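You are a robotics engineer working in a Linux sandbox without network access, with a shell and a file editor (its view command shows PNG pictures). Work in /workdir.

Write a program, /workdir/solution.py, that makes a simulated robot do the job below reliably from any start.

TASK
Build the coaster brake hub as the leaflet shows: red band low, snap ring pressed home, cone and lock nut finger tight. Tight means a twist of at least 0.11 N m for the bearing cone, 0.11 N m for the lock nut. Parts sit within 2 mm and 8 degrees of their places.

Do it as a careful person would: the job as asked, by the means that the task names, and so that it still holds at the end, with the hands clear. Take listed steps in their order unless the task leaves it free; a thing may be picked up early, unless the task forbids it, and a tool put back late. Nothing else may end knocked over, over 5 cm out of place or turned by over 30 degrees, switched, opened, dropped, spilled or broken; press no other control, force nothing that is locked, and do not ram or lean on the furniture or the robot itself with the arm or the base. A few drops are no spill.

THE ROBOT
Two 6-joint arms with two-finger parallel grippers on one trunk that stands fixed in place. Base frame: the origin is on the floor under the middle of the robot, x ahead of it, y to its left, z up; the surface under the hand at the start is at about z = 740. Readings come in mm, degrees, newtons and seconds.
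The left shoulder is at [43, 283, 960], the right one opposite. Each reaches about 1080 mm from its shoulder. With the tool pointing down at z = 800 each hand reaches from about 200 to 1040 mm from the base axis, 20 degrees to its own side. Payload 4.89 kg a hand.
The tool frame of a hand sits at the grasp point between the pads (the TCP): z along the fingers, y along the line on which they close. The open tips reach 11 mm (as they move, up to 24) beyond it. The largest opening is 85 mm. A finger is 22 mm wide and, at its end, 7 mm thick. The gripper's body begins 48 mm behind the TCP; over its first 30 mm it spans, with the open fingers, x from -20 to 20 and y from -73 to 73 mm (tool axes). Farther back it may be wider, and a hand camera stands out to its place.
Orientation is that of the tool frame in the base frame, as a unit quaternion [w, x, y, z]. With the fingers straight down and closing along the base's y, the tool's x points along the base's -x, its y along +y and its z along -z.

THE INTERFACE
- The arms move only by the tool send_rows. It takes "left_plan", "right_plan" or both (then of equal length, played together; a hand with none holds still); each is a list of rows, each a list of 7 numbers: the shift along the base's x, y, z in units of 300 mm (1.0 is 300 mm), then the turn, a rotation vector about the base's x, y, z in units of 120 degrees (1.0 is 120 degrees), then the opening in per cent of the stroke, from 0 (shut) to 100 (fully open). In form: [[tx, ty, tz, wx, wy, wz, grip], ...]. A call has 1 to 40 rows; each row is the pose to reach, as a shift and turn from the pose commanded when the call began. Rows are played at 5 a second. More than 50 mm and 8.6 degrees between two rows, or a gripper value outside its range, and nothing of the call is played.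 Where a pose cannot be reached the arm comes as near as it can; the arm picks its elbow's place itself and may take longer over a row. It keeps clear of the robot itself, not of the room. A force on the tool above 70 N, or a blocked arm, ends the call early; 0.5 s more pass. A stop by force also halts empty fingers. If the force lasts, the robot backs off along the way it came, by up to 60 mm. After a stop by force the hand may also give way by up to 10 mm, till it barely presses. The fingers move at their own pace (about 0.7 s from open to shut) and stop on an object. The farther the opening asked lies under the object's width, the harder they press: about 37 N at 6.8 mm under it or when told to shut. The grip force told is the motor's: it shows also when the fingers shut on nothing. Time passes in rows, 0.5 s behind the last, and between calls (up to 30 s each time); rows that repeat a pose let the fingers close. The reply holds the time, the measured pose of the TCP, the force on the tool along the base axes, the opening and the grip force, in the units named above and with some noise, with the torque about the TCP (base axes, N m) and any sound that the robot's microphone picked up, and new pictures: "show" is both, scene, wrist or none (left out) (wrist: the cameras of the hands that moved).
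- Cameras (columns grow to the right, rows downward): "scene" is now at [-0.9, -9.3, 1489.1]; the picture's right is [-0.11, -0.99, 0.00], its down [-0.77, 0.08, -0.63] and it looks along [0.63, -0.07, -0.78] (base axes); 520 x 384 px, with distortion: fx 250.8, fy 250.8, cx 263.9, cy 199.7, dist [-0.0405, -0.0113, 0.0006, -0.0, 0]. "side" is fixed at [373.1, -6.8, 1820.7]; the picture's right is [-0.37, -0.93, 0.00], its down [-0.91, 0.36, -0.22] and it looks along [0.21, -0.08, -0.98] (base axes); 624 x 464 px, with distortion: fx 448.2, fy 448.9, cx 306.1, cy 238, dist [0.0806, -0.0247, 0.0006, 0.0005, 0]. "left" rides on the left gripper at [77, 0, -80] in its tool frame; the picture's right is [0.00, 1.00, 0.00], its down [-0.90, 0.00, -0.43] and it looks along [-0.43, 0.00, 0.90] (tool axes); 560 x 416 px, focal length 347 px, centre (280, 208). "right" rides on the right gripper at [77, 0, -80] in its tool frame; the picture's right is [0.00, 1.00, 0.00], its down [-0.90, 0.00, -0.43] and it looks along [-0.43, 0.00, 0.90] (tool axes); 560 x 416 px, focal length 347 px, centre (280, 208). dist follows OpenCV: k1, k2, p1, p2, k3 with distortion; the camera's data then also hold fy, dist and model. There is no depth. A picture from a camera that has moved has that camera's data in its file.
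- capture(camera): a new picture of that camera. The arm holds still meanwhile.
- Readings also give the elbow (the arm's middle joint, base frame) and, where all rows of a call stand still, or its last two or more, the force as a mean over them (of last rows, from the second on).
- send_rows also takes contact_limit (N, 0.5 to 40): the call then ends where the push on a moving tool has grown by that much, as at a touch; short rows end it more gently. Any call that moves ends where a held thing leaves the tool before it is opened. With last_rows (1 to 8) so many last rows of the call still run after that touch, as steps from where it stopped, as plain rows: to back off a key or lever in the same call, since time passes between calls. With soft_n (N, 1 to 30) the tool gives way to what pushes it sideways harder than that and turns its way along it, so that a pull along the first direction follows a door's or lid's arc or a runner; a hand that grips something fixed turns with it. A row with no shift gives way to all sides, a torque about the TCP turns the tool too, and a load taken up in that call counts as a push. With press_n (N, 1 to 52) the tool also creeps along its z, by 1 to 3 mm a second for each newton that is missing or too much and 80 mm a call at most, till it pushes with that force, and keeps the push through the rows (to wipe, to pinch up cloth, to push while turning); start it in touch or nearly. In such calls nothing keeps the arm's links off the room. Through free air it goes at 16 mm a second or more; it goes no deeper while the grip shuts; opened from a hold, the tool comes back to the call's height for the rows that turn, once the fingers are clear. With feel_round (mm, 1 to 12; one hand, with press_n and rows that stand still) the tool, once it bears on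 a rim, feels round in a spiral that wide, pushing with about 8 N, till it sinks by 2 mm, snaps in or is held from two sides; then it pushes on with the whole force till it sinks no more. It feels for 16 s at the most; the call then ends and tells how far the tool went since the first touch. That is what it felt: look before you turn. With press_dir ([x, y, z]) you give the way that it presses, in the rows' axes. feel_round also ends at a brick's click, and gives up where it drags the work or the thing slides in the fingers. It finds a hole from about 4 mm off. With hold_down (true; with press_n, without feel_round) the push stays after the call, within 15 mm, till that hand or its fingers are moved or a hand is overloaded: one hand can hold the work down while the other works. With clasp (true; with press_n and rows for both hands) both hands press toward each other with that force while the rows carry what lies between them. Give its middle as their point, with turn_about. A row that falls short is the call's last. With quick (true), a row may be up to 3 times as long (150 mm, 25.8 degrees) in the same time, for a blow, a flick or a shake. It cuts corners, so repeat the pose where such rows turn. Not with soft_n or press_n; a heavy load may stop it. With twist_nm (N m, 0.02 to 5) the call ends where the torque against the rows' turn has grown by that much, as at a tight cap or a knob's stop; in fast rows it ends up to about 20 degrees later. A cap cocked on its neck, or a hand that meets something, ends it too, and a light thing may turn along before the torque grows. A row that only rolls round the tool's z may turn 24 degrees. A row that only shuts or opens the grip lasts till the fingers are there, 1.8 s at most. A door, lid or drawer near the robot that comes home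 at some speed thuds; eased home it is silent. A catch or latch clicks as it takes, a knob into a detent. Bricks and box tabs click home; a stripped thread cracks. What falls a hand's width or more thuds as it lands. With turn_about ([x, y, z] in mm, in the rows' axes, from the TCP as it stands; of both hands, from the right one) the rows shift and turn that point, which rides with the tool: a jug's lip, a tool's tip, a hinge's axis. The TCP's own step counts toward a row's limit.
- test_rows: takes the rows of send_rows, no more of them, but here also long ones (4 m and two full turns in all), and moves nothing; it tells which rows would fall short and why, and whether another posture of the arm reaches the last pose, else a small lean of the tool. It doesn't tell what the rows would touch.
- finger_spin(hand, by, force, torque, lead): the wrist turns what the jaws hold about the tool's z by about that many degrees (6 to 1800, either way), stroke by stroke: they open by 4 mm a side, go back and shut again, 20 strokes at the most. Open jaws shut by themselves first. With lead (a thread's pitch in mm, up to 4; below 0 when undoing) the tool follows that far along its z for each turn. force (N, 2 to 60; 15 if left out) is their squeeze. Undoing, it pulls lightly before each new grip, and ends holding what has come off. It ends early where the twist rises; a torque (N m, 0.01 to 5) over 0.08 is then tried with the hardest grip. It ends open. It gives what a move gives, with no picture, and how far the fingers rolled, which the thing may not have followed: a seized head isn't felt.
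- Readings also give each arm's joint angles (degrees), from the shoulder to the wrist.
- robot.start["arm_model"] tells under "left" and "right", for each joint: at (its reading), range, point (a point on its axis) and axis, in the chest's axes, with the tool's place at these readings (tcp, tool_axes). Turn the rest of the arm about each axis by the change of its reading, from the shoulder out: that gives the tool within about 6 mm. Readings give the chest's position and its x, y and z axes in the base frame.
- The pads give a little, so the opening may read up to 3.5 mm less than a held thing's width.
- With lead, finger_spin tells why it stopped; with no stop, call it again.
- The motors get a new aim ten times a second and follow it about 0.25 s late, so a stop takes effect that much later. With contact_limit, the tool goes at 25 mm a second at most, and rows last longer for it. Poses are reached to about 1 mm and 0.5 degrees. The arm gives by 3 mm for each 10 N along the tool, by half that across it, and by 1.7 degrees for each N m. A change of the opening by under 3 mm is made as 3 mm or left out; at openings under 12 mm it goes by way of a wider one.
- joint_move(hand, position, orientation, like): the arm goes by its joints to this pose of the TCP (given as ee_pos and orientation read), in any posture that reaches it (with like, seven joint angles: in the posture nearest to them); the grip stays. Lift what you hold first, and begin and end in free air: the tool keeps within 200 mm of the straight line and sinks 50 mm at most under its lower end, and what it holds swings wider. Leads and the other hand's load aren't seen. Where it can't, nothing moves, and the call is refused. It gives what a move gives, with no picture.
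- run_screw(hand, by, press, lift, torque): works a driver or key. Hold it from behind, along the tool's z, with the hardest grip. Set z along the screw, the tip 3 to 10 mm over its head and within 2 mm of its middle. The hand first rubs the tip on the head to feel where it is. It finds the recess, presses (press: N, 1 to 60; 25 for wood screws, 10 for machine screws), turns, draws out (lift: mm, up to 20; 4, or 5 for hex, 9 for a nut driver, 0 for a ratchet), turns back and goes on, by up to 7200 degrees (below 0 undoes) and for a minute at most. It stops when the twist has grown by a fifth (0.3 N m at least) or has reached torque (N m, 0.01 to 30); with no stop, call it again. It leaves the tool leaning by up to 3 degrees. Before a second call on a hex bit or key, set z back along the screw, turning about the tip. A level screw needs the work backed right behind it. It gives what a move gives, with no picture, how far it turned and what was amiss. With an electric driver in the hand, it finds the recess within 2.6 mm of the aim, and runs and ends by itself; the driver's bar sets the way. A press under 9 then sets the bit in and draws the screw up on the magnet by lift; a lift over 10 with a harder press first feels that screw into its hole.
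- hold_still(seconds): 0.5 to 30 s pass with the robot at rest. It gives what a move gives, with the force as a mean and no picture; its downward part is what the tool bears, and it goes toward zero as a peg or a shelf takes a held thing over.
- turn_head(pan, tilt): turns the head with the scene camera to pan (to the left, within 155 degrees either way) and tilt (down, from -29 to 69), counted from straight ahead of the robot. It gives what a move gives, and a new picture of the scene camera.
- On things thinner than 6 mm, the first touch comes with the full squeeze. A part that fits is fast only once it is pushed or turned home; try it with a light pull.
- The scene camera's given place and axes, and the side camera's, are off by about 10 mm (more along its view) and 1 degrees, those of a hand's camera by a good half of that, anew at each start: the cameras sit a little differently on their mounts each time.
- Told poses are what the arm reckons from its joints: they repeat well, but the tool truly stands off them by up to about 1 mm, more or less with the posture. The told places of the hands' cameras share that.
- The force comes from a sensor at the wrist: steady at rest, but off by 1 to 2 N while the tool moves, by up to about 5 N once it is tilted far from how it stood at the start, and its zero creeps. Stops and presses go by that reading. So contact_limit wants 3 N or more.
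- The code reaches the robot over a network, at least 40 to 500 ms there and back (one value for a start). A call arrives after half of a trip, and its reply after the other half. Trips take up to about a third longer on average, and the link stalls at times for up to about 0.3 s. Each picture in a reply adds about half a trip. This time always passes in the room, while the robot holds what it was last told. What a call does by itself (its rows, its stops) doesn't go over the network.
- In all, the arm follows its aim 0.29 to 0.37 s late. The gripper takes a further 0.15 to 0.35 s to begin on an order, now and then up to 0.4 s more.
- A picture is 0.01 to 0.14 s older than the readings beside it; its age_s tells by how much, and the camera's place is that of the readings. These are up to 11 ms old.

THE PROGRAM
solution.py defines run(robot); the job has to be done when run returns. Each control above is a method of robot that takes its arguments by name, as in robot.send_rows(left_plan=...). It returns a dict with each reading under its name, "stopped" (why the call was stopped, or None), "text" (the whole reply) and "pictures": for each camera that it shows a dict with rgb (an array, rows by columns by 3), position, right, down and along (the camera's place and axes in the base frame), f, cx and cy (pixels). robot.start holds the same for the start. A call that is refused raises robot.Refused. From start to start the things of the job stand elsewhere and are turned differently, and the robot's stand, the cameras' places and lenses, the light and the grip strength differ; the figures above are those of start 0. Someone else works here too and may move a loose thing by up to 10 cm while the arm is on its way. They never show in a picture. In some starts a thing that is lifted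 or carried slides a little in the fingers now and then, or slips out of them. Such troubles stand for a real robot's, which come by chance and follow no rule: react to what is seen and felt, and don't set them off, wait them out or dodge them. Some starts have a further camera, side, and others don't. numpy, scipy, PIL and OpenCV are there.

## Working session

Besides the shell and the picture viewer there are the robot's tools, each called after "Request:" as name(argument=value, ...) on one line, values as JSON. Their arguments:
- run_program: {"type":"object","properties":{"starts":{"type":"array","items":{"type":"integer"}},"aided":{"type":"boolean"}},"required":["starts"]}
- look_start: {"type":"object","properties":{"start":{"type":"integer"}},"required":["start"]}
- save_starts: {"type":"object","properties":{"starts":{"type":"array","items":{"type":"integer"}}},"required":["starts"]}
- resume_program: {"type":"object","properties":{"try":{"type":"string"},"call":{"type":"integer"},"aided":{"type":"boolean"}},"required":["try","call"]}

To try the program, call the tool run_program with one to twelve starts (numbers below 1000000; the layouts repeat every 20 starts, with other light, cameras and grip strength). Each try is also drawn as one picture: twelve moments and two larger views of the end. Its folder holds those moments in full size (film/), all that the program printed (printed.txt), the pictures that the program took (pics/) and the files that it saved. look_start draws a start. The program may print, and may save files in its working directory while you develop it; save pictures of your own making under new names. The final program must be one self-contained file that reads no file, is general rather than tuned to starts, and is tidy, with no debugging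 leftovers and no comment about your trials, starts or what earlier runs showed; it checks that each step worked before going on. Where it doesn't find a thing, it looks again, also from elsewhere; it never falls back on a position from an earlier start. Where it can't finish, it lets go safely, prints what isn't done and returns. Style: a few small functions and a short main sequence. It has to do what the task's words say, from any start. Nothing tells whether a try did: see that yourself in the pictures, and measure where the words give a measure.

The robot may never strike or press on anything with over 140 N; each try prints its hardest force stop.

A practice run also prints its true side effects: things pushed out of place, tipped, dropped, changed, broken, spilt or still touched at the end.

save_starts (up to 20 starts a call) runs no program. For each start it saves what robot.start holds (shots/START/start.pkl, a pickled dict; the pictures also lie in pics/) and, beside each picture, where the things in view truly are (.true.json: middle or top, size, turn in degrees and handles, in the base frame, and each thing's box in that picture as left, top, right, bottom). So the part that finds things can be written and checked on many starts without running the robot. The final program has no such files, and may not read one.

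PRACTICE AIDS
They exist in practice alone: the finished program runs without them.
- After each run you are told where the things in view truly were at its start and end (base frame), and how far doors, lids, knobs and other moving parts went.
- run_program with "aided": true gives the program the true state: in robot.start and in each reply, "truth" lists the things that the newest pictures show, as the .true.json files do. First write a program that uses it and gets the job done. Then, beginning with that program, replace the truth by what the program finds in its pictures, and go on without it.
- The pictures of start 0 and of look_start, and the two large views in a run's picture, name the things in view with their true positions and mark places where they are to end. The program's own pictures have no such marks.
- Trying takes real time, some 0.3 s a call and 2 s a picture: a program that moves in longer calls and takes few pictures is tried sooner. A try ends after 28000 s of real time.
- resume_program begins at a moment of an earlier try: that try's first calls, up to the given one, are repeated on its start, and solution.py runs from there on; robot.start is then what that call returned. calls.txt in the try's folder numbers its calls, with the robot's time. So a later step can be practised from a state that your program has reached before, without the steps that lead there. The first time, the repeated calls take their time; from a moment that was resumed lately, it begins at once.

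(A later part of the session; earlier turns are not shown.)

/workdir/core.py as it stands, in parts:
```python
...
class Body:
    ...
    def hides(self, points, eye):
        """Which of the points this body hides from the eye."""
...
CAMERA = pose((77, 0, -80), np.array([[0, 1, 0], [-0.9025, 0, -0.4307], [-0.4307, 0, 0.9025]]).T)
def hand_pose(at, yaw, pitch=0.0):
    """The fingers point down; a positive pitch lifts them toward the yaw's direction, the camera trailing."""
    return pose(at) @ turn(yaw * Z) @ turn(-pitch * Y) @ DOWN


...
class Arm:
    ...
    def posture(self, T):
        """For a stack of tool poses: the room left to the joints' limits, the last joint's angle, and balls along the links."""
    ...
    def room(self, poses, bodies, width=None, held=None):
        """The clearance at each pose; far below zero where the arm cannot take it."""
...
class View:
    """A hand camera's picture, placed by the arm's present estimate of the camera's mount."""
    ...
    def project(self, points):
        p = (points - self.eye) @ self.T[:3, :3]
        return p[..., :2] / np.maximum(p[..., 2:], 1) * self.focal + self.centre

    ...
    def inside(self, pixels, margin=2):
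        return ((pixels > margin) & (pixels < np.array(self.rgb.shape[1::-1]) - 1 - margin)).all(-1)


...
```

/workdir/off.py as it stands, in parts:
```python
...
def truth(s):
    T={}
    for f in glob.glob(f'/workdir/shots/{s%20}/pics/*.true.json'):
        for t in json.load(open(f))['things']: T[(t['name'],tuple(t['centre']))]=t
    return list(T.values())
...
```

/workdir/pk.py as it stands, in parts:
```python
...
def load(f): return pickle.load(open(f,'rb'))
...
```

```bash
cd /workdir && cat src/c_arm.py src/d_vision.py
```

```text
# ---------------------------------------------------------------- the arms

DOWN = pose(axes=np.diag([-1.0, 1.0, -1.0]))
CAMERA = pose((77, 0, -80), np.array([[0, 1, 0], [-0.9025, 0, -0.4307], [-0.4307, 0, 0.9025]]).T)


def hand_pose(at, yaw, pitch=0.0):
    """The fingers point down; a positive pitch lifts them toward the yaw's direction, the camera trailing."""
    return pose(at) @ turn(yaw * Z) @ turn(-pitch * Y) @ DOWN


def tip_reach(width):
    """How far the finger tips lie beyond the TCP."""
    return np.sqrt(57.15 ** 2 - (width / 2 - 5) ** 2) - 32.6


def hand_balls(width):
    """Balls (x, y, z, radius) that fill the hand, in the tool frame."""
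    def fill(a, b, half, radius):
        line = np.linspace(a, b, int(np.hypot(*np.subtract(a, b)) / max(radius, 3)) + 2)
        return [(x, y, z, radius) for x in np.linspace(-half, half, int(2 * half / max(radius, 4.5)) + 1) for y, z in line]

    y, tip = width / 2, tip_reach(width)
    knuckle = (56 + 0.12 * width, -60 - 0.24 * width)
    finger = np.array(fill((y + 3.5, tip - 3.5), (y + 3.5, tip - 34), 7.5, 3.5) + fill((y + 0.5, tip - 0.5), (y + 6.5, tip - 0.5), 10, 0.5)
                      + fill((y + 9, tip - 10), (y + 9, tip - 36), 5, 4) + fill((y + 7.5, tip - 43), (y + 25, tip - 49), 9, 7)
                      + fill((y + 11, tip - 56), (13, -78), 13, 7) + fill((y + 25, tip - 50), knuckle, 11, 8)
                      + fill(knuckle, (30, -88), 9, 10))
    palm = fill((-20, -58), (20, -58), 11, 10) + fill((-30, -80), (30, -80), 0, 20)
    wrist = [(0, 0, z, 40) for z in range(-128, -280, -25)] + [(x, y, -105, 12) for x, y in polar(26, np.arange(0, 360, 30))]
    camera = [(83, y, -97, 18) for y in (-4, 4)] + [(x, 0, -139 + x / 2, 8) for x in (45, 55, 65)]
    return np.r_[finger, finger * [1, -1, 1, 1], palm, wrist, camera]


def clearance(points, radii, bodies, limit=40.0):
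    """The least gap between balls (the last axis of points counts them) and the table and bodies."""
    gap = np.minimum(points[..., 2] - TABLE - radii, limit)
    for body in bodies:
        near = np.linalg.norm(points - body.middle, axis=-1) - body.shape.radius - radii < gap
        if near.any():
            gap[near] = np.minimum(gap[near], body.distance(points[near]) - np.broadcast_to(radii, gap.shape)[near])
    return gap.min(-1)


class Arm:
    def __init__(self, robot, side):
        self.robot, self.side, self.sign = robot, side, 1 if side == "left" else -1
        self.read(robot.start)
        self.aim, self.opening, self.astray = self.T, 85.0, False
        self.mount = np.zeros(6)
        self.held = None

    def read(self, reply):
        w, x, y, z = reply[self.side + "_orientation"]
        self.T = pose(reply[self.side + "_ee_pos"], Rotation.from_quat([x, y, z, w]).as_matrix())
        self.force = np.array(reply.get(self.side + "_mean force", reply[self.side + "_contact_force"]))
        self.width = reply[self.side + "_width"]
        self.reply = reply
        return reply

    def posture(self, T):
        """For a stack of tool poses: the room left to the joints' limits, the last joint's angle, and balls along the links."""
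        def dot(a, b):
            return np.sum(a * b, -1)

        base, tool = np.array([60, 420 * self.sign, 960]), T[:, :3, 2]
        wrist = T[:, :3, 3] - 242 * tool - base
        bearing = np.arctan2(wrist[:, 1], wrist[:, 0]) + self.sign * np.arcsin(134 / np.maximum(np.hypot(*wrist.T[:2]), 134))
        out = np.c_[np.cos(bearing), np.sin(bearing), 0 * bearing]
        across = np.cross(Z, out)
        link = unit(np.cross(tool, across))
        joint = wrist - 100 * link
        x, z = dot(joint, out), joint[:, 2]
        bend = np.arccos(np.clip((x * x + z * z - 425 ** 2 - 392 ** 2) / (2 * 425 * 392), -1, 1))
        shoulder = np.arctan2(x, z) - np.arctan2(392 * np.sin(bend), 425 + 392 * np.cos(bend))
        nod = np.degrees(shoulder + bend + np.arctan2(link[:, 2], dot(link, out)))
        roll = np.degrees(np.arctan2(dot(np.cross(link, T[:, :3, 0]), tool), -dot(T[:, :3, 0], link)))
        room = np.minimum.reduce([np.degrees(bend) - 14, 155 - np.degrees(bend), 215 - nod, nod + 20,
                                  68 - abs(angle(tool, across) - 90), 168 - abs(roll)])
        elbow = 425 * (np.sin(shoulder)[:, None] * out + np.cos(shoulder)[:, None] * Z)
        inward = -self.sign * across
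        forearm_end = joint - 127 * inward
        lines = ((elbow + 7 * inward, forearm_end, 9), (forearm_end - 20 * inward, joint, 4), (joint - 20 * link, wrist, 4))
        return room, roll, base + np.concatenate([np.linspace(a, b, n, axis=1) for a, b, n in lines], 1)

    def balls(self, T, width, held=None):
        """Centres and radii of the balls that fill the arm, the hand and what it holds, for a stack of poses."""
        hand = hand_balls(width)
        if held is not None:
            hand = np.r_[hand, np.pad(apply(held.T, held.shape.points[::3]), ((0, 0), (0, 1)))]
        links = self.posture(T)[2]
        points = hand[:, :3] @ T[:, :3, :3].transpose(0, 2, 1) + T[:, None, :3, 3]
        return np.concatenate([points, links], 1), np.r_[hand[:, 3], np.full(links.shape[1], 50.0)]

    def room(self, poses, bodies, width=None, held=None):
        """The clearance at each pose; far below zero where the arm cannot take it."""
        T = np.array(poses).reshape(-1, 4, 4)
        joints, _, links = self.posture(T)
        camera = T[:, :3, :3] @ [83, 0, -97] + T[:, :3, 3]
        fine = (joints > 0) & (np.linalg.norm(links[:, :13] - camera[:, None], axis=-1).min(1) > 90)
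        gaps = np.full(len(T), -99.0)
        for part in np.array_split(np.flatnonzero(fine), fine.sum() // 200 + 1) if fine.any() else ():
            gaps[part] = clearance(*self.balls(T[part], self.opening if width is None else width, held), bodies)
        return gaps

    def between(self, A, B, step=45.0, turn_step=8.0):
        """Poses from A (left out) to B, rolling the way that the last joint allows."""
        lean = [swing(-Z, T[:3, 2]) for T in (A, B)]
        yaw = [heading(-(inv(s) @ T)[:3, 0]) for s, T in zip(lean, (A, B))]
        roll = self.posture(np.array([A, B]))[1]
        spin = roll[1] - roll[0] + wrap(yaw[1] - yaw[0] - roll[1] + roll[0])
        lean = [rotvec(s) for s in lean]
        count = int(max(np.linalg.norm(B[:3, 3] - A[:3, 3]) / step, 1.15 * np.hypot(spin, np.linalg.norm(lean[1] - lean[0])) / turn_step)) + 1
        return [pose(A[:3, 3] * (1 - s) + B[:3, 3] * s) @ turn(lean[0] * (1 - s) + lean[1] * s) @ hand_pose((0, 0, 0), yaw[0] + s * spin)
                for s in np.arange(1, count + 1) / count]

    def play(self, poses, **options):
        """Sends the poses as rows. Returns why the arm stopped early, or None."""
        for first in range(0, len(poses), 40):
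            part = poses[first:first + 40]
            rows = [[*((T[:3, 3] - self.aim[:3, 3]) / 300).tolist(), *(rotvec(T @ inv(self.aim)) / 120).tolist(), self.opening / 0.85]
                    for T in part]
            reply = self.read(self.robot.send_rows(**{self.side + "_plan": rows}, **options))
            self.aim = part[-1]
            if reply["stopped"] or "press_n" in options:
                self.aim, self.astray = self.T, True
            if reply["stopped"]:
                return reply["stopped"]
        return None

    def line(self, goal, step=45.0, rest=1, **options):
        return self.play(self.between(self.aim, goal, step) + [goal] * rest, **options)

    def go(self, goal, step=45.0):
        """A straight move through free air, corrected until the arm is there."""
        for _ in range(3):
            self.check(self.line(goal, step, rest=2))
            if self.arrived():
                return
        raise Failed("the %s arm does not reach its goal" % self.side)

    def check(self, stopped):
        if stopped:
            raise Failed("the %s arm was stopped: %s" % (self.side, stopped))

    def arrived(self):
        """After a free move: brings the reckoned aim in line with the readings."""
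        shift, spin = self.T[:3, 3] - self.aim[:3, 3], rotvec(self.T @ inv(self.aim))
        there = np.linalg.norm(shift) < (0.7 if self.astray else 1.6) and np.linalg.norm(spin) < (0.25 if self.astray else 0.5)
        if not there:
            self.aim = self.T
        self.astray = False
        return there

    def clear(self, A, B, bodies, need):
        """Whether the straight way from A to B keeps the gap that need asks for at each of its poses."""
        path = np.array(self.between(A, B, 12, 6))
        smooth = np.abs(np.diff(self.posture(path)[1])).max(initial=0) < 40
        return smooth and (self.room(path, bodies, held=self.held) >= need(path[:, :3, 3])).all()

    def route(self, goal, bodies):
        """Waypoints of a clear way to the goal, or None."""
        def ways_out(T, gap):
            """Per height: waypoints from T straight up, or first back along the tool, then maybe toward open ground."""
            inward = (np.array([520, 170 * self.sign, 0]) - T[:3, 3]) * [1, 1, 0]
            for back, pull in ((0, 0), (50, 0), (0, 0.3), (50, 0.6)):
                first = shifted(T, -back * T[:3, 2])
                way = [T, first, shifted(first, pull * inward + max(height - first[2, 3], 0) * Z)]
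                if all(self.clear(A, B, bodies, lambda at: gap) for A, B in zip(way, way[1:])):
                    yield [T] + [B for A, B in zip(way, way[1:]) if np.linalg.norm(A - B) > 1]

        def need(at):
            return np.minimum.reduce([np.minimum(gap + 0.15 * np.linalg.norm(at - T[:3, 3], axis=1), 14) for T, gap in ends])

        ends = [(T, min(0.75 * gap - 0.7, 12)) for T, gap in zip((self.aim, goal), self.room([self.aim, goal], bodies, held=self.held))]
        if ends[1][1] < -0.7:
            return None
        for height in (0, 830, 880, 930, 980, 1040, 1100):
            for out, back in itertools.product(*(itertools.islice(ways_out(*end), 2 + 2 * (height > 950)) for end in ends)):
                if self.clear(out[-1], back[-1], bodies, need):
                    return out[1:] + back[::-1]
        return None

    def travel(self, goal, bodies):
        stops = self.route(goal, bodies)
        if stops is None:
            raise Failed("the %s arm finds no clear way" % self.side)
        self.check(self.play([T for A, B in zip([self.aim] + stops, stops) for T in self.between(A, B) + [B]] + [goal]))
        if not self.arrived():
            self.go(goal)

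    def grip(self, opening):
        self.opening = float(np.clip(opening, 0, 85))
        self.play([self.aim] * 3)

    def photo(self):
        return View(self.robot.capture(camera=self.side)["pictures"][self.side], self)


# ---------------------------------------------------------------- pictures

FINGER = Shape((-37.5, 0, rectangle(-11.5, 11.5, -0.3, 7.5)), (-44, -6, rectangle(-9, 9, 6, 13.5)), (-80, -37, rectangle(-17, 17, 0, 36)))


class View:
    """A hand camera's picture, placed by the arm's present estimate of the camera's mount."""

    def __init__(self, picture, arm):
        self.rgb, self.arm, self.focal = np.ascontiguousarray(picture["rgb"]), arm, picture["f"]
        self.centre = np.array([picture["cx"], picture["cy"]]) - 0.5
        self.smooth = cv2.GaussianBlur(np.float32(self.rgb), (0, 0), 0.7)
        axes = Rotation.from_matrix(np.array([picture["right"], picture["down"], picture["along"]]).T).as_matrix()
        self.told = pose(picture["position"], axes)
        self.tool = self.told @ inv(CAMERA)
        self.fingers = [Body("finger", self.tool @ turn(a * Z) @ pose((0, arm.width / 2, tip_reach(arm.width))), FINGER) for a in (0, 180)]
        self.place(arm.mount)

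    def place(self, mount):
        self.T = self.told @ pose(mount[:3]) @ turn(mount[3:])
        self.eye = self.T[:3, 3]

    def project(self, points):
        p = (points - self.eye) @ self.T[:3, :3]
        return p[..., :2] / np.maximum(p[..., 2:], 1) * self.focal + self.centre

    def rays(self, pixels):
        flat = (pixels - self.centre) / self.focal
        return unit(flat @ self.T[:3, :2].T + self.T[:3, 2])

    def inside(self, pixels, margin=2):
        return ((pixels > margin) & (pixels < np.array(self.rgb.shape[1::-1]) - 1 - margin)).all(-1)


def ray_gaps(a, b, pixels_a, pixels_b):
    """By how many pixels matched rays of two views miss each other, and how far off they meet."""
    u, v, base = a.rays(pixels_a), b.rays(pixels_b), b.eye - a.eye
    normal = np.cross(u, v)
    size = np.linalg.norm(normal, axis=1) + 1e-9
    depths = np.array([np.sum(np.cross(base, w) * normal, 1) / size ** 2 for w in (v, u)])
    return normal @ base / size * a.focal / np.hypot(*depths), depths


def match_features(views):
    sift, matcher, found = cv2.SIFT_create(1500, contrastThreshold=0.006, enable_precise_upscale=True), cv2.BFMatcher(), []
    for view in views:
        mask = np.full(view.rgb.shape[:2], 255, np.uint8)
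        mask[245:, :185] = mask[245:, 375:] = 0
        keys, codes = sift.detectAndCompute(cv2.cvtColor(view.rgb, cv2.COLOR_RGB2GRAY), mask)
        found.append((view, np.array([key.pt for key in keys]), codes))
    pairs = []
    for (a, at_a, codes_a), (b, at_b, codes_b) in itertools.combinations([f for f in found if len(f[1]) > 2], 2):
        good = [(m.queryIdx, m.trainIdx) for m, n in matcher.knnMatch(codes_a, codes_b, k=2) if m.distance < 0.72 * n.distance]
        if len(good) > 8:
            u, v = at_a[[i for i, _ in good]], at_b[[j for _, j in good]]
            gaps, depths = ray_gaps(a, b, u, v)
            height = a.eye[2] + a.rays(u)[:, 2] * depths[0]
            keep = np.flatnonzero((abs(gaps) < 30) & (depths.min(0) > 90) & (depths.max(0) < 900) & (height > TABLE - 60))
            keep = keep[np.argsort(u[keep, 0])][::len(keep) // 120 + 1]
            if len(keep) > 6:
                pairs.append((a, b, u[keep], v[keep]))
    return pairs


def calibrate(arm, views):
    """Finds how the camera truly sits on the hand, from what several of its pictures have in common."""
    def misses(mount):
        for view in views:
            view.place(mount)
        return np.concatenate([ray_gaps(*pair)[0] for pair in pairs])

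    pairs = match_features(views)
    if len(pairs) < 6:
        raise Failed("the %s camera sees too little to be calibrated" % arm.side)
    for scale in (4, 1.2, 0.4):
        arm.mount = least_squares(misses, arm.mount, loss="cauchy", f_scale=scale, x_scale=[1, 1, 1, 0.15, 0.15, 0.15]).x
    return np.median(abs(misses(arm.mount)))


def sample(image, pixels):
    flat = np.float32(pixels).reshape(-1, pixels.shape[-2], 2)
    return cv2.remap(image, flat, None, cv2.INTER_LINEAR, borderMode=cv2.BORDER_REPLICATE).reshape(pixels.shape[:-1] + image.shape[2:])


def seen_edges(body, view, others=()):
    """The points and tangents, in the body's own frame, of the edges that the view shows."""
    points, tangents = body.shape.edges(apply(inv(body.T), view.eye))
    world = apply(body.T, points)
    keep = view.inside(view.project(world), 4) & (world[:, 2] > TABLE - 3)
    for cover in (body, *view.fingers, *others):
        keep[keep] = ~cover.hides(world[keep], view.eye)
    return points[keep], tangents[keep]


def edge_offsets(view, points, tangents, reach):
    """For edge points: the picture's normal, how far along it a contrast lies (pixels), and how strong that is."""
    at = view.project(points)
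    along = unit(view.project(points + 0.2 * tangents) - at)
    normal = along[:, ::-1] * [1, -1]
    steps = np.arange(-reach - 1, reach + 1.01, 0.5)
    line = at[:, None] + steps[:, None] * normal[:, None]
    colours = sum(sample(view.smooth, line + k * along[:, None]) for k in (-1.2, 0, 1.2)) / 3
    slope = np.linalg.norm(colours[:, 2:] - colours[:, :-2], axis=-1) / (colours.mean((1, 2))[:, None] + 30)
    left, mid, right = slope[:, :-2], slope[:, 1:-1], slope[:, 2:]
    merit = np.sqrt(mid) * ((mid >= left) & (mid > right)) * np.exp(-0.5 * (steps[2:-2] / reach) ** 2)
    best = np.arange(len(at)), merit.argmax(1)
    fine = 0.25 * (left[best] - right[best]) / np.minimum(left[best] - 2 * mid[best] + right[best], -1e-6)
    return normal, steps[2:-2][best[1]] + np.clip(fine, -0.5, 0.5), np.clip((mid[best] * (merit[best] > 0) - 0.04) / 0.12, 0, 1)


def freedom(shift, spin, axes=np.eye(3)):
    """The motions that a fit may make: the spread of shifts along, and of turns about, the axes."""
    moves = np.zeros((6, 6))
    moves[:3, :3], moves[3:, 3:] = axes * shift, axes * spin
    return moves


def fit(body, views, moves, others=(), reaches=(8, 5, 3, 2, 1.5)):
    """Moves the body until its edges lie on those in the pictures. Returns the share of them that do."""
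    start, pivot, x, share = body.T, body.middle, np.zeros(6), 0.0
    for reach in reaches:
        edges = [(view, *seen_edges(body, view, others)) for view in views]
        edges = [edge for edge in edges if len(edge[1])]
        if not edges:
            return 0.0
        for _ in range(3):
            rows = []
            for view, points, tangents in edges:
                points = apply(body.T, points)
                normal, offset, strength = edge_offsets(view, points, tangents @ body.T[:3, :3].T, reach)
                local = (points - view.eye) @ view.T[:3, :3]
                pull = np.c_[normal, -np.sum(normal * local[:, :2], 1) / local[:, 2]] @ view.T[:3, :3].T * (view.focal / local[:, 2:])
                rows.append(np.c_[pull, np.radians(np.cross(points - body.middle, pull)), offset, strength])
            rows = np.concatenate(rows)
            J, offset, strength, step = rows[:, :6] @ moves, rows[:, 6], rows[:, 7], np.zeros(6)
            for _ in range(4):
                weight = 0.5 * strength / (1 + ((offset - J @ step) / (0.35 * reach)) ** 2) ** 2 * 1.5 / reach
                step = np.linalg.solve(J.T * weight @ J + np.eye(6), J.T @ (weight * offset) - x)
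            x = x + step
            body.T = pose((moves @ x)[:3]) @ turn((moves @ x)[3:], pivot) @ start
            share = np.mean(strength * np.exp(-0.5 * ((offset - J @ step) / 0.8) ** 2))
    return share
```

```bash
cd /workdir && cat src/f_plan.py exp/common.py exp/survey.py build.py dev.py off.py
```

```text
# ---------------------------------------------------------------- grasps

class Grasp:
    """A tool pose in a part's frame, the jaws closing along the part's y."""

    def __init__(self, T, width, pitch, merit):
        self.T, self.width, self.pitch, self.merit = T, width, pitch, merit


@functools.lru_cache(None)
def grasps(kind):
    """The grasps in which only the pads meet the part, the firmest first."""
    found = []
    for (width, x, low, high), pitch, side, depth in itertools.product(
            GRIPS[kind], (0, 14, -14, 28, -28, 42, -42, 58, -58, 75, -75, 90, -90), (0, 4, -4, 7.5, -7.5), (1.5, 2.5, 3.5, 5, 7, 10, 14)):
        tip, hand = tip_reach(width), hand_balls(width + 3)
        for z, yaw in itertools.product({high - 1.5, min(high - 1.5, (low + high) / 2)}, (0, 180) if x else (0,)):
            T = hand_pose((x, 0, z), yaw, pitch) @ pose((side, 0, depth - tip))
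            line = apply(inv(T), np.linspace((x, 0, low), (x, 0, high), 40))
            margin = np.minimum(11 - abs(line[:, 0]), tip - line[:, 2])
            covered = np.mean(margin > 0.8) * (high - low)
            if covered > 1.9 and (SHAPES[kind].distance(apply(T, hand[:, :3])) - hand[:, 3]).min() > 0.7:
                firm = min(covered / min(high - low, 12), 1) + min(margin.max(), 4.5) / 4.5
                found.append(Grasp(T, width, pitch, firm - abs(pitch) / 45 - 0.3 * (pitch > 0) - 0.005 * depth))
    return sorted(found, key=lambda grasp: -grasp.merit)


def rate(arm, poses, bodies, width, enough):
    """Up to 2 for tool poses with enough room and an easy posture; far below zero for impossible ones."""
    room, (joints, roll, _) = arm.room(poses, bodies, width), arm.posture(poses)
    ease = np.minimum(joints, 30) / 60 + 0.5 - abs(roll) / 500 - np.maximum(-arm.sign * poses[:, 1, 3], 0) / 800
    return np.where(room > 0.3, np.minimum(room / enough, 1) + ease - 8 * abs(poses[:, 2, 1]), -99)


def plan(arms, part, goals, bodies, pitches=(-90, 90)):
    """The best way to carry the part to one of the goals: arm, grasp, tool pose at the part, goal. None if there is none."""
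    spins = np.array([turn(a * Z) for a in SPINS.get(part.kind, np.arange(0, 360, 15))])
    best, top = None, -50
    for grasp in grasps(part.kind):
        if grasp.merit + 4 < top + 0.15:
            break
        picks = part.T @ spins @ grasp.T
        usable = (abs(picks[:, 2, 1]) < 0.2) & (picks[:, 2, 2] < -0.15) & (pitches[0] <= grasp.pitch <= pitches[1])
        for arm in arms if usable.any() else ():
            at_part = rate(arm, picks[usable], bodies, grasp.width + 9, 3)
            for k in np.argsort(-at_part)[:2]:
                if grasp.merit + at_part[k] + 2 > top:
                    at_goal = rate(arm, np.array(goals) @ spins[usable][k] @ grasp.T, bodies, grasp.width + 2, 1.5)
                    if grasp.merit + at_part[k] + at_goal.max() > top:
                        top, best = grasp.merit + at_part[k] + at_goal.max(), (arm, grasp, picks[usable][k], goals[at_goal.argmax()])
    return best
START0 = {'ldc':('large dust cover',[503,60,762],0),'lbr':('large ball ring',[499,150,762],0),'lbr2':('large ball ring',[669,151,762],0),'spring':('clutch spring',[462,-23,740],0),
 'shoe':('brake shoe',[788.5,-311,740],142),'shoe2':('brake shoe',[675.7,-205,740],100),'cl':('clutch cone',[755,-73,740],0),'shell':('hub shell',[734,-491,740],0),'driver':('driver',[596,-217,740],14),
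 'sdc':('small dust cover',[586,238,762],0),'spr':('hub sprocket',[598,63,764],-88),'snap':('snap ring',[496,235,762],0),'sbr':('small ball ring',[589,153,762],0),'bc':('bearing cone',[745,-369,740],0),'nut':('lock nut',[495,-512,758],-53)}
class Cloud:
    def __init__(s, arm):
        from scipy.spatial import cKDTree
        p, r = arm.balls(arm.aim[None], arm.opening); s.p, s.r = p[0], r; s.tree = cKDTree(s.p); s.middle = s.p.mean(0); s.shape = s; s.radius = 600
    def distance(s, pts):
        d, i = s.tree.query(pts, 4); return (d - s.r[i]).min(-1) - 15
def setup0(robot):
    L, R = Arm(robot, 'left'), Arm(robot, 'right')
    R.mount = np.array([-3.08, 2.64, 12.99, 0.047, 0.44, 0.082]); L.mount = np.array([5.14, -0.31, -0.59, -0.15, -0.08, -0.15])
    print('left', L.mount); print('right', R.mount)
    W = {k: Body(kind, pose(p) @ turn(yaw * Z)) for k, (kind, p, yaw) in START0.items()}
    W['fix'] = Body('fixture', pose([550.9, -161, 740]) @ turn(90 * Z))
    W['rb'] = Body('ring board', pose([582, 150, 740]) @ turn(-88 * Z)); W['pb'] = Body('parts board', pose([573, -437, 740]) @ turn(-83 * Z))
    W['leaf'] = Body('leaflet', pose([814, -124, 740]) @ turn(-1.3 * Z) @ turn(90 * X))
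    return L, R, W
def view_pose(target, dist, yaw, pitch, above=0):
    T = hand_pose((0, 0, 0), yaw, pitch); C = T @ CAMERA @ turn(above * X)
    return shifted(T, np.array(target) - C[:3, 2] * dist - C[:3, 3])
def look(arm, target, bodies, dist=150, n=2, pitches=(-25, -10, 5), base=0):
    for d in (dist, dist + 20, dist + 45, dist + 80):
        c = [view_pose(target, d, y, p) for p in pitches for y in range(-120, 121, 30)]
        ok = [T for T, g in zip(c, arm.room(c, bodies)) if g > 8]
        if len(ok) > 3: break
    out, dirs = [], []
    for k in range(n):
        cost = lambda T: np.linalg.norm(rotvec(T @ inv(arm.aim))) / 6 + (angle((T @ CAMERA)[:3, 2], -Z) if not dirs else -min(min(angle((T @ CAMERA)[:3, 2], d) for d in dirs), 30) * 1.5)
        T = min(ok, key=cost); dirs.append((T @ CAMERA)[:3, 2]); arm.travel(T, bodies); out.append(arm.photo())
    return out
def grasp_at(point, yaw, pitch, width, depth, side=0):
    return hand_pose(point, yaw, pitch) @ pose((-side, 0, depth - tip_reach(width)))
def settle(arm, goal, tol=0.25):
    for k in range(5):
        e = arm.T[:3, 3] - goal[:3, 3]
        if np.linalg.norm(e[:2]) < tol: break
        arm.line(shifted(arm.aim, -0.7 * e * [1, 1, 0]), rest=1)
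    print('  settle', k, arm.T[:3, 3] - goal[:3, 3])
def truth_of(r, kind):
    return [(t['centre'], t['yaw'], t['tilt'], t['foot_top_z']) for t in r.get('truth') or [] if t['name'] == kind]

def park(arm, W):
    P = hand_pose((400, 520 * arm.sign, 1100), 0)
    if np.linalg.norm(arm.aim - P) > 5: arm.travel(P, list(W.values()))
def refresh(robot, W, key):
    b = W[key]; ts = [t for t in robot.capture(camera='scene')['truth'] if t['name'] == b.kind]
    if ts:
        t = min(ts, key=lambda t: np.linalg.norm(t['centre'] - b.middle))
        if np.linalg.norm(t['centre'] - b.middle) > 6:
            T = turn((t['yaw'] + 90 * key.startswith('shoe')) * Z); b.T = shifted(T, t['centre'] - apply(T, b.shape.middle)); print('  moved', b.T[:3, 3]); return True
def observe(L, R, target, bodies, n=1):
    o = bodies + [Cloud(R)]; yaws = []
    for k in range(n):
        c = [(y, view_pose(target, d, y, p, 15)) for d in (115, 135, 160, 200) for p in (50, 40, 30) for y in (-60, -45, -90, -20, -120, 0) if all(abs(y - u) > 40 for u in yaws)]
        for (y, T), g in zip(c, L.room([T for _, T in c], o)):
            if g > 8 and L.route(T, o): L.travel(T, o); L.photo(); yaws.append(y); break
def pick(robot, arms, W, key, goals, pitches=(-90, 90)):
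    b = W[key]; rest = [v for k, v in W.items() if k != key]; R = arms[0]
    while True:
        V = look(R, b.middle, list(W.values()))
        if not refresh(robot, W, key): break
    print(key, 'fit %.2f' % fit(b, V, freedom([3, 3, 1], [.01, .01, 10]), rest), b.T[:3, 3], heading(b.T[:3, 0]))
    arm, g, G, goal = plan(arms, b, goals, rest, pitches)
    print('  plan', g.pitch, inv(g.T)[:3, 3], heading(-G[:3, 0]), heading(-(goal @ inv(b.T) @ G)[:3, 0]))
    R.grip(g.width + 9)
    R.travel(shifted(G, 45 * Z), list(W.values())); R.go(G, 12); R.grip(0); R.opening = g.width - 8
    held = Body(b.kind, inv(R.T) @ b.T); print('  width', R.width, 'held', held.T[:3, 3], R.force)
    R.photo()
    R.go(shifted(R.aim, 40 * Z), 10); R.held = held
    return g, goal
def inhand(R):
    v = R.photo(); m = Body(R.held.kind, v.tool @ R.held.T); m0 = m.T; s = fit(m, [v], freedom([1, .5, 1], [.3, 2, .3], v.tool[:3, :3]))
    print('  in hand %.2f' % s, (m.T[:3, 3] - m0[:3, 3]) @ v.tool[:3, :3], rotvec(m.T @ inv(m0)) @ v.tool[:3, :3]); return inv(v.tool) @ m.T
def lower(R, goal, tol=1.2, press=4):
    for k in range(4):
        r = R.line(shifted(R.aim, -(R.aim[2, 3] - goal[2, 3] + 1) * Z), 4, contact_limit=8)
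        print('  down', bool(r), R.T[:3, 3] - goal[:3, 3], R.force)
        if R.T[2, 3] - goal[2, 3] < tol: return
        z = R.T[2, 3]
        r = R.play([R.aim] * 2, press_n=press, feel_round=3, press_dir=[0, 0, -1])
        print('  feel', r, R.T[:3, 3] - goal[:3, 3], R.force)
        if R.T[2, 3] - goal[2, 3] < tol or z - R.T[2, 3] < 0.8: return
def release(robot, R, g, kind, top=960):
    R.grip(g.width + 8); R.held = None
    R.go(shifted(R.aim, 15 * Z), 5); R.go(shifted(R.aim, max(top - R.aim[2, 3], 10) * Z))
    print('  truth', [t for t in truth_of(robot.capture(camera='scene'), kind)])
def aligned(R, held, goal):
    """tool pose that puts the held part upright on the goal"""
    T = goal @ inv(R.held.T); P = T @ held
    T = swing(P[:3, 2], Z) @ T
    return shifted(T, goal[:3, 3] - (T @ held)[:3, 3])
def settle(arm, goal, tol=0.35):
    for k in range(6):
        e = arm.T[:3, 3] - goal[:3, 3]
        if np.linalg.norm(e[:2]) < tol: break
        arm.line(shifted(arm.aim, -0.7 * e * [1, 1, 0]), rest=1)
    print('  settle', k, arm.T[:3, 3] - goal[:3, 3])
def lower(R, goal, stops=(), tol=1.2, press=4):
    for h in (*stops, 0):
        if h and R.T[2, 3] - goal[2, 3] < h: continue
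        for spiral in (1.5, 3, 0):
            r = R.line(shifted(R.aim, -(R.aim[2, 3] - goal[2, 3] - h + (0 if h else 1)) * Z), 4, contact_limit=8)
            print('  down', h, bool(r), R.T[:3, 3] - goal[:3, 3], R.force)
            if R.T[2, 3] - goal[2, 3] - h < tol or not spiral: break
            r = R.play([R.aim] * 2, press_n=press, feel_round=spiral, press_dir=[0, 0, -1])
            print('  feel', str(r)[30:80], R.T[:3, 3] - goal[:3, 3], R.force)
            if R.T[2, 3] - goal[2, 3] - h < tol: break
        if h: settle(R, goal)
def stack(W, upto):
    A = W['fix'].T = pose([550.6, -161.0, 740]) @ turn(90 * Z)
    for key, z, y in (('ldc', 34, 0), ('lbr', 38, 0), ('spring', 56, 0), ('shoe', 45, 90), ('shoe2', 45, -90), ('cl', 67, 0), ('shell', 38, 0), ('lbr2', 104, 0), ('driver', 83.5, -45), ('sdc', 113, 0), ('spr', 116, -45), ('snap', 119, 0), ('sbr', 120.5, 0), ('bc', 125.5, 0)):
        W[key].T = A @ pose((0, 0, z)) @ turn(y * Z)
        if key == upto: return A
def say(R): return [l for l in R.reply['text'].split('\n') if not l.startswith(('left_', 'right_', 'chest', 'head', 'time_s', 'stops so', 'right joints', 'left joints'))]
SURVEY = [(430, 400, 0, 0), (430, 130, 0, -8), (590, 60, 20, -12), (620, 240, 85, -5), (640, 440, -15, -12), (600, 300, -90, 5), (560, 180, -30, 20)]
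def run(robot):
    robot = Rec(robot)
    arms = [Arm(robot, s) for s in ('left', 'right')]
    for arm in arms:
        arm.go(hand_pose((380, 560 * arm.sign, 1100), 0))
    for arm in arms:
        views = []
        for x, y, yaw, pitch in SURVEY:
            arm.travel(hand_pose((x, y * arm.sign, 1045), yaw * arm.sign, pitch), [])
            views.append(arm.photo())
        print(arm.side, calibrate(arm, views), arm.mount)
        arm.go(hand_pose((380, 560 * arm.sign, 1100), 0))
    robot.capture(camera='scene')
import sys,glob
src=''.join(open(f).read() for f in sorted(glob.glob('/workdir/src/*.py'))).rstrip()+'\n'
open('/workdir/core.py','w').write(src)
if len(sys.argv)>1: src+=open('/workdir/dev.py').read()+open(sys.argv[1]).read()
open('/workdir/solution.py','w').write(src)
compile(src,'solution.py','exec')

# ---------------------------------------------------------------- dev only
import pickle, time, os, sys
np.set_printoptions(precision=2, suppress=True, linewidth=160)
class Rec:
    def __init__(s, robot):
        s.robot, s.start, s.Refused, s.n, s.last = robot, robot.start, robot.Refused, 0, robot.start
        s.log = open('log.txt', 'w'); s.t0 = time.time()
    def __getattr__(s, name):
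        def call(**kw):
            r = getattr(s.robot, name)(**kw); s.n += 1
            side = kw.get('hand') or kw.get('camera') or ('left' if 'left_plan' in kw else 'right')
            if 'left_ee_pos' in r: s.last = r
            a = {k: (len(v) if k.endswith('_plan') else v) for k, v in kw.items()}
            extra = [l for l in r['text'].split('\n') if not l.startswith(('left_', 'right_', 'chest', 'head', 'time_s', 'left joints', 'right joints'))]
            print(s.n, '%.0f' % (time.time() - s.t0), r.get('time_s'), name, a, *[r.get(side + k) for k in ('_ee_pos', '_width', '_contact_force', '_moment')], ' | '.join(extra)[:600], file=s.log, flush=True)
            if name == 'capture':
                pic = dict(r['pictures'][kw['camera']]); pic.update(side=side, width=s.last.get(side + '_width'), truth=r.get('truth'), n=s.n)
                pic['rgb'] = cv2.imencode('.png', pic['rgb'][..., ::-1])[1]
                os.makedirs('pk', exist_ok=True); pickle.dump(pic, open('pk/%04d.pkl' % s.n, 'wb'))
            return r
        return call
from core import *
import pickle,glob,json,os,re,time
from mont import mont
np.set_printoptions(precision=2, suppress=True, linewidth=160)
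class FakeArm:
    def __init__(s,side): s.side=side; s.mount=np.zeros(6); s.width=85; s.held=None; s.sign=1 if side=='left' else -1
def loadpic(f):
    p=pickle.load(open(f,'rb')); p['rgb']=cv2.imdecode(p['rgb'],1)[...,::-1]; return p
def mounts(d):
    m={}
    for l in open(d+'/printed.txt'):
        r=re.match(r'(left|right) [^\[]*\[(.*)\]',l)
        if r and len(r[2].split())==6: m[r[1]]=np.array(r[2].split(),float)
    return m
def views(d,side=None,lo=0,hi=1e9,mount=None):
    arms={s:FakeArm(s) for s in ('left','right')}
    for s,m in (mount or mounts(d)).items(): arms[s].mount=m
    out=[]
    for f in sorted(glob.glob(d+'/pk/*.pkl')):
        if not lo<=int(f[-8:-4])<=hi: continue
        p=loadpic(f)
        if p['side'] in arms and side in (None,p['side']):
            a=arms[p['side']]; a.width=p['width']; v=View(p,a); v.n=p['n']; v.truth=p['truth']; out.append(v)
    return out
def truth(s):
    T={}
    for f in glob.glob(f'/workdir/shots/{s%20}/pics/*.true.json'):
        for t in json.load(open(f))['things']: T[(t['name'],tuple(t['centre']))]=t
    return list(T.values())
def bgr(v,gamma=1): return np.clip(255*(v.rgb[...,::-1]/255.)**gamma,0,255).astype(np.uint8).copy()
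def draw(v,bodies,at=None,half=60,sc=3,gamma=0.7,others=()):
    im=bgr(v,gamma)
    c=v.project(bodies[0].middle if at is None else np.array(at,float)) if half else np.array([280,208])
    hx,hy=(half,half) if half else (280,208)
    o=np.round(c-[hx,hy]); M=np.array([[sc,0,(0.5-o[0])*sc-0.5],[0,sc,(0.5-o[1])*sc-0.5]])
    im=cv2.warpAffine(im,M,(int(2*hx*sc),int(2*hy*sc)),flags=cv2.INTER_CUBIC)
    for b in bodies:
        p,t=b.shape.edges(apply(inv(b.T),v.eye)); p=apply(b.T,p); ok=~b.hides(p,v.eye)
        for o_ in list(others)+v.fingers: ok&=~o_.hides(p,v.eye)
        for u in v.project(p[ok])@M[:,:2].T+M[:,2]:
            if abs(u).max()<5000: cv2.circle(im,tuple(np.int32(u*16)),12,(255,0,255),-1,cv2.LINE_AA,4)
    return im
```

View /workdir/start0/pics/000_scene.png

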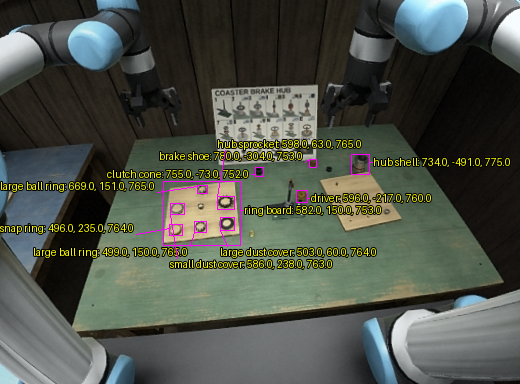

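```bash
cd /workdir && cat mont.py show.py fake.py; ls runs runs/008_start0 runs/008_start0/pk runs/008_start0/pics shots/0 shots/0/pics; cat runs/008_start0/printed.txt; python3 -c "
from off import *
for t in truth(0): print(t)
"
```

```text
import sys,cv2,numpy as np
def mont(files,out,cols=3,scale=1.0,crop=None,label=True):
    ims=[]
    for f in files:
        im=cv2.imread(f) if isinstance(f,str) else f
        if crop: im=im[crop[1]:crop[3],crop[0]:crop[2]]
        im=cv2.resize(im,None,fx=scale,fy=scale,interpolation=cv2.INTER_CUBIC if scale>1 else cv2.INTER_AREA)
        if label and isinstance(f,str): cv2.putText(im,'/'.join(f.split('/')[-3:]).replace('pics/','').replace('.png',''),(3,14),0,0.45,(0,255,255),1)
        ims.append(im)
    h=max(i.shape[0] for i in ims);w=max(i.shape[1] for i in ims)
    rows=(len(ims)+cols-1)//cols
    M=np.zeros((rows*h,cols*w,3),np.uint8)
    for k,i in enumerate(ims):
        M[k//cols*h:k//cols*h+i.shape[0],k%cols*w:k%cols*w+i.shape[1]]=i
    cv2.imwrite(out,M)
if __name__=='__main__':
    import argparse
    p=argparse.ArgumentParser();p.add_argument('files',nargs='+');p.add_argument('-o',default='v/m.png');p.add_argument('-c',type=int,default=3);p.add_argument('-s',type=float,default=1);p.add_argument('--crop',type=int,nargs=4)
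    a=p.parse_args();mont(a.files,a.o,a.c,a.s,a.crop)
from off import *
import sys
V=[v for v in views(sys.argv[1]) if str(v.n) in sys.argv[2:] or len(sys.argv)==2]
print([v.n for v in V])
ims=[bgr(v,0.7) for v in V]
for v,im in zip(V,ims): cv2.putText(im,str(v.n),(3,14),0,0.5,(0,255,255),1)
mont(ims,'v/m.png',3,1.0)
"""kinematic stand-in: catches crashes before a real try"""
import sys,pickle,os,numpy as np,runpy
from scipy.spatial.transform import Rotation as Rt
class Fake:
    class Refused(Exception): pass
    def __init__(s):
        s.start=pickle.load(open('/workdir/shots/0/start.pkl','rb')); s.r=dict(s.start); s.r['text']=''; s.r['stopped']=None; s.r['truth']=[]
    def rot(s,side): w,x,y,z=s.r[side+'_orientation']; return Rt.from_quat([x,y,z,w])
    def send_rows(s,**k):
        for side in ('left','right'):
            if side+'_plan' in k:
                P=np.array(k[side+'_plan']); D=np.diff(np.r_[np.zeros((1,7)),P],axis=0)
                assert len(P)<=40 and np.linalg.norm(D[:,:3],axis=1).max()*300<=50
                r=P[-1]; s.r[side+'_ee_pos']=list(np.array(s.r[side+'_ee_pos'])+300*r[:3]); x,y,z,w=(Rt.from_rotvec(r[3:6]*120,degrees=True)*s.rot(side)).as_quat()
                s.r[side+'_orientation']=[w,x,y,z]; s.r[side+'_width']=r[6]*.85
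        return dict(s.r)
    def capture(s,camera):
        if camera not in ('left','right'): return dict(s.r,pictures={camera:s.start['pictures']['scene']})
        R=s.rot(camera).as_matrix(); C=R@np.array([[0,1,0],[-.9025,0,-.4307],[-.4307,0,.9025]]).T
        return dict(s.r,pictures={camera:dict(rgb=np.full((416,560,3),100,np.uint8),f=347.,cx=280,cy=208,position=s.r[camera+'_ee_pos']+R@[77,0,-80],right=C[:,0],down=C[:,1],along=C[:,2])})
    def __getattr__(s,n): return lambda **k: dict(s.r)
os.makedirs('/tmp/fake',exist_ok=True); os.chdir('/tmp/fake')
runpy.run_path('/workdir/solution.py')['run'](Fake())
runs:
002_start1
003_start0
004_start0
005_start0
006_start0
007_start0
008_start0
008_start1
008_start2
008_start3
008_start4
008_start5
008_start6
008_start7
008_start8
008_start9
009_start0
010_start0
011_start0
012_start0
013_start0
014_start0
015_start0
016_start0
017_start0
018_start0
019_start0
020_start0

runs/008_start0:
calls.txt
film
film.png
log.txt
pics
pk
printed.txt
solution.py

runs/008_start0/pics:
000_left.json
000_left.png
000_right.json
000_right.png
000_scene.json
000_scene.png
000_side.json
000_side.png
005_left.json
005_left.png
008_left.json
008_left.png
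010_left.json
010_left.png
013_left.json
013_left.png
015_left.json
015_left.png
018_left.json
018_left.png
020_left.json
020_left.png
024_right.json
024_right.png
027_right.json
027_right.png
029_right.json
029_right.png
032_right.json
032_right.png
034_right.json
034_right.png
037_right.json
037_right.png
039_right.json
039_right.png
042_scene.json
042_scene.png

runs/008_start0/pk:
0004.pkl
0006.pkl
0008.pkl
0010.pkl
0012.pkl
0014.pkl
0016.pkl
0019.pkl
0021.pkl
0023.pkl
0025.pkl
0027.pkl
0029.pkl
0031.pkl
0033.pkl

shots/0:
pics
start.pkl

shots/0/pics:
000_left.json
000_left.png
000_left.true.json
000_right.json
000_right.png
000_right.true.json
000_scene.json
000_scene.png
000_scene.true.json
000_side.json
000_side.png
000_side.true.json
left 0.3808113041790328 [ 5.14 -0.31 -0.59 -0.15 -0.08 -0.15]
right 0.28811124689731066 [-2.97  2.78 11.93 -0.    0.44  0.07]
{'name': 'large dust cover', 'centre': [503.0, 60.0, 764.0], 'size': [52.0, 52.0, 4.0], 'yaw': -88.0, 'tilt': 0, 'foot_top_z': [762.0, 766.0]}
{'name': 'large ball ring', 'centre': [499.0, 150.0, 765.0], 'size': [40.0, 40.0, 6.0], 'yaw': -88.0, 'tilt': 0, 'foot_top_z': [762.0, 768.0]}
{'name': 'clutch spring', 'centre': [462.0, -23.0, 747.0], 'size': [16.0, 16.0, 14.0], 'yaw': 69.0, 'tilt': 0, 'foot_top_z': [740.0, 754.0]}
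{'name': 'brake shoe', 'centre': [674.0, -195.0, 753.0], 'size': [32.0, 13.0, 26.0], 'yaw': 10.0, 'tilt': 0, 'foot_top_z': [740.0, 766.0]}
{'name': 'brake shoe', 'centre': [780.0, -304.0, 753.0], 'size': [32.0, 13.0, 26.0], 'yaw': 52.0, 'tilt': 0, 'foot_top_z': [740.0, 766.0]}
{'name': 'clutch cone', 'centre': [755.0, -73.0, 752.0], 'size': [31.0, 31.0, 24.0], 'yaw': -117.0, 'tilt': 0, 'foot_top_z': [740.0, 764.0], 'box': [38, 188, 71, 216]}
{'name': 'hub shell', 'centre': [734.0, -491.0, 775.0], 'size': [58.0, 58.0, 70.0], 'yaw': -154.0, 'tilt': 0, 'foot_top_z': [740.0, 809.0]}
{'name': 'large ball ring', 'centre': [669.0, 151.0, 765.0], 'size': [40.0, 40.0, 6.0], 'yaw': -88.0, 'tilt': 0, 'foot_top_z': [762.0, 768.0], 'box': [205, 121, 240, 156]}
{'name': 'driver', 'centre': [596.0, -217.0, 760.0], 'size': [41.0, 41.0, 40.0], 'yaw': -105.0, 'tilt': 0, 'foot_top_z': [740.0, 780.0]}
{'name': 'small dust cover', 'centre': [586.0, 238.0, 763.0], 'size': [49.0, 49.0, 3.0], 'yaw': -88.0, 'tilt': 0, 'foot_top_z': [762.0, 765.0], 'box': [276, 34, 323, 85]}
{'name': 'hub sprocket', 'centre': [598.0, 63.0, 765.0], 'size': [62.0, 61.0, 3.0], 'yaw': -88.0, 'tilt': 0, 'foot_top_z': [764.0, 767.0], 'box': [105, 40, 165, 103]}
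{'name': 'small ball ring', 'centre': [589.0, 153.0, 764.0], 'size': [23.0, 23.0, 5.0], 'yaw': -88.0, 'tilt': 0, 'foot_top_z': [762.0, 767.0], 'box': [208, 52, 230, 75]}
{'name': 'snap ring', 'centre': [496.0, 235.0, 764.0], 'size': [42.0, 42.0, 4.0], 'yaw': -88.0, 'tilt': 0, 'foot_top_z': [762.0, 765.0]}
{'name': 'bearing cone', 'centre': [745.0, -369.0, 745.0], 'size': [25.0, 25.0, 11.0], 'yaw': -168.0, 'tilt': 0, 'foot_top_z': [740.0, 751.0]}
{'name': 'lock nut', 'centre': [495.0, -512.0, 762.0], 'size': [19.0, 22.0, 8.0], 'yaw': -83.0, 'tilt': 0, 'foot_top_z': [758.0, 766.0]}
{'name': 'ring board', 'centre': [582.0, 150.0, 753.0], 'size': [255.0, 245.0, 27.0], 'yaw': -88.0, 'tilt': 0, 'foot_top_z': [740.0, 767.0], 'box': [87, 0, 337, 167]}
```

```bash
cd /workdir && python3 build.py && cat > t4.py <<'E'
from off import *
class R0: start=pickle.load(open('shots/0/start.pkl','rb'))
SURVEY = [(440, 430, 0, -10), (440, 140, 0, -12), (590, 50, 20, -12), (600, 230, 85, -5), (560, 300, -30, 20), (600, 330, -90, 0), (640, 490, -15, -15), (800, 420, 10, -15), (790, 230, -50, -5), (790, 70, 15, -18)]
xs,ys=np.meshgrid(np.arange(280,1021,40),np.arange(-640,641,40),indexing='ij'); P=np.c_[xs.ravel(),ys.ravel(),np.full(xs.size,745)]
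cnt=np.zeros(len(P),int)
for side in ('left','right'):
    a=Arm(R0,side)
    for x,y,yaw,p in SURVEY:
        T=hand_pose((x,y*a.sign,1045),yaw*a.sign,p); C=T@CAMERA
        print(side,x,y,a.posture(T[None])[:2],a.room([T],[]))
        v=View(dict(rgb=np.zeros((416,560,3),np.uint8),f=347,cx=280,cy=208,position=C[:3,3],right=C[:3,0],down=C[:3,1],along=C[:3,2]),a)
        ok=v.inside(v.project(P),10)&(np.linalg.norm(P-v.eye,axis=1)<560)&((P-v.eye)@v.T[:3,2]>0)
        for f in v.fingers: ok&=~f.hides(P,v.eye)
        cnt+=ok
for x,r in zip(xs[::-1,0],cnt.reshape(xs.shape)[::-1,::-1]): print('%4d'%x,''.join('%2d'%c for c in r))
E
python3 t4.py
```

```text
left 440 430 (array([42.43]), array([-19.59])) [40.]
left 440 140 (array([54.7]), array([17.55])) [40.]
left 590 50 (array([58.82]), array([39.38])) [40.]
left 600 230 (array([60.88]), array([88.66])) [40.]
left 560 300 (array([37.87]), array([-35.81])) [40.]
left 600 330 (array([57.8]), array([-94.71])) [40.]
left 640 490 (array([60.15]), array([-30.95])) [40.]
left 800 420 (array([23.04]), array([-0.38])) [40.]
left 790 230 (array([36.52]), array([-44.4])) [40.]
left 790 70 (array([-14.]), array([27.33])) [-99.]
right 440 430 (array([42.43]), array([19.59])) [40.]
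right 440 140 (array([54.7]), array([-17.55])) [40.]
right 590 50 (array([58.82]), array([-39.38])) [40.]
right 600 230 (array([60.88]), array([-88.66])) [40.]
right 560 300 (array([37.87]), array([35.81])) [40.]
right 600 330 (array([57.8]), array([94.71])) [40.]
right 640 490 (array([60.15]), array([30.95])) [40.]
right 800 420 (array([23.04]), array([0.38])) [40.]
right 790 230 (array([36.52]), array([44.4])) [40.]
right 790 70 (array([-14.]), array([-27.33])) [-99.]
1000  1 1 1 1 1 1 2 2 2 1 2 4 4 3 2 3 4 3 2 3 4 4 2 1 2 2 2 1 1 1 1 1 1
 960  0 2 1 1 1 2 2 2 2 2 2 4 4 3 2 4 4 4 2 3 4 4 2 2 2 2 2 2 1 1 1 2 0
 920  0 1 2 2 3 2 3 3 3 3 4 5 5 4 3 6 6 6 3 4 5 5 4 3 3 3 3 2 3 2 2 1 0
 880  0 1 2 2 3 4 6 6 6 5 6 7 8 6 5 5 6 5 5 6 8 7 6 5 6 6 6 4 3 2 2 1 0
 840  1 1 2 2 3 4 7 7 7 6 8 9 9 8 6 5 6 5 6 8 9 9 8 6 7 7 7 4 3 2 2 1 1
 800  1 2 2 2 4 3 6 7 8 8 8 9 9 8 5 6 6 6 5 8 9 9 8 8 8 7 6 3 4 2 2 2 1
 760  2 2 2 4 5 5 6 8 8 7 8 910 9 7 7 6 7 7 910 9 8 7 8 8 6 5 5 4 2 2 2
 720  2 3 3 4 5 5 6 7 9 810111111 9101010 911111110 8 9 7 6 5 5 4 3 3 2
 680  2 3 3 4 5 5 7 7 8 911111110 9101010 910111111 9 8 7 7 5 5 4 3 3 2
 640  2 2 4 4 4 5 7 7 8 910 912 9 9101210 9 912 910 9 8 7 7 5 4 4 4 2 2
 600  2 2 4 4 4 4 6 6 7 8 9 91010 7 912 9 71010 9 9 8 7 6 6 4 4 4 4 2 2
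 560  2 2 3 3 3 4 5 6 5 8 9101010 7 7 8 7 7101010 9 8 5 6 5 4 3 3 3 2 2
 520  2 2 2 3 3 4 5 6 6 7 7 7 9 8 6 7 6 7 6 8 9 7 7 7 6 6 5 4 3 3 2 2 2
 480  1 2 2 3 3 4 5 5 6 6 6 5 7 8 6 6 4 6 6 8 7 5 6 6 6 5 5 4 3 3 2 2 1
 440  1 1 1 1 2 3 5 5 5 6 5 5 6 5 4 5 4 5 4 5 6 5 5 6 5 5 5 3 2 1 1 1 1
 400  1 1 1 1 1 2 4 4 5 6 5 5 6 4 3 2 2 2 3 4 6 5 5 6 5 4 4 2 1 1 1 1 1
 360  1 1 1 1 1 2 4 4 4 4 5 5 4 4 2 2 2 2 2 4 4 5 5 4 4 4 4 2 1 1 1 1 1
 320  1 1 1 1 1 2 3 4 4 4 4 4 4 3 2 2 2 2 2 3 4 4 4 4 4 4 3 2 1 1 1 1 1
 280  1 1 1 1 1 1 3 2 2 2 3 3 3 2 2 2 2 2 2 2 3 3 3 2 2 2 3 1 1 1 1 1 1
```

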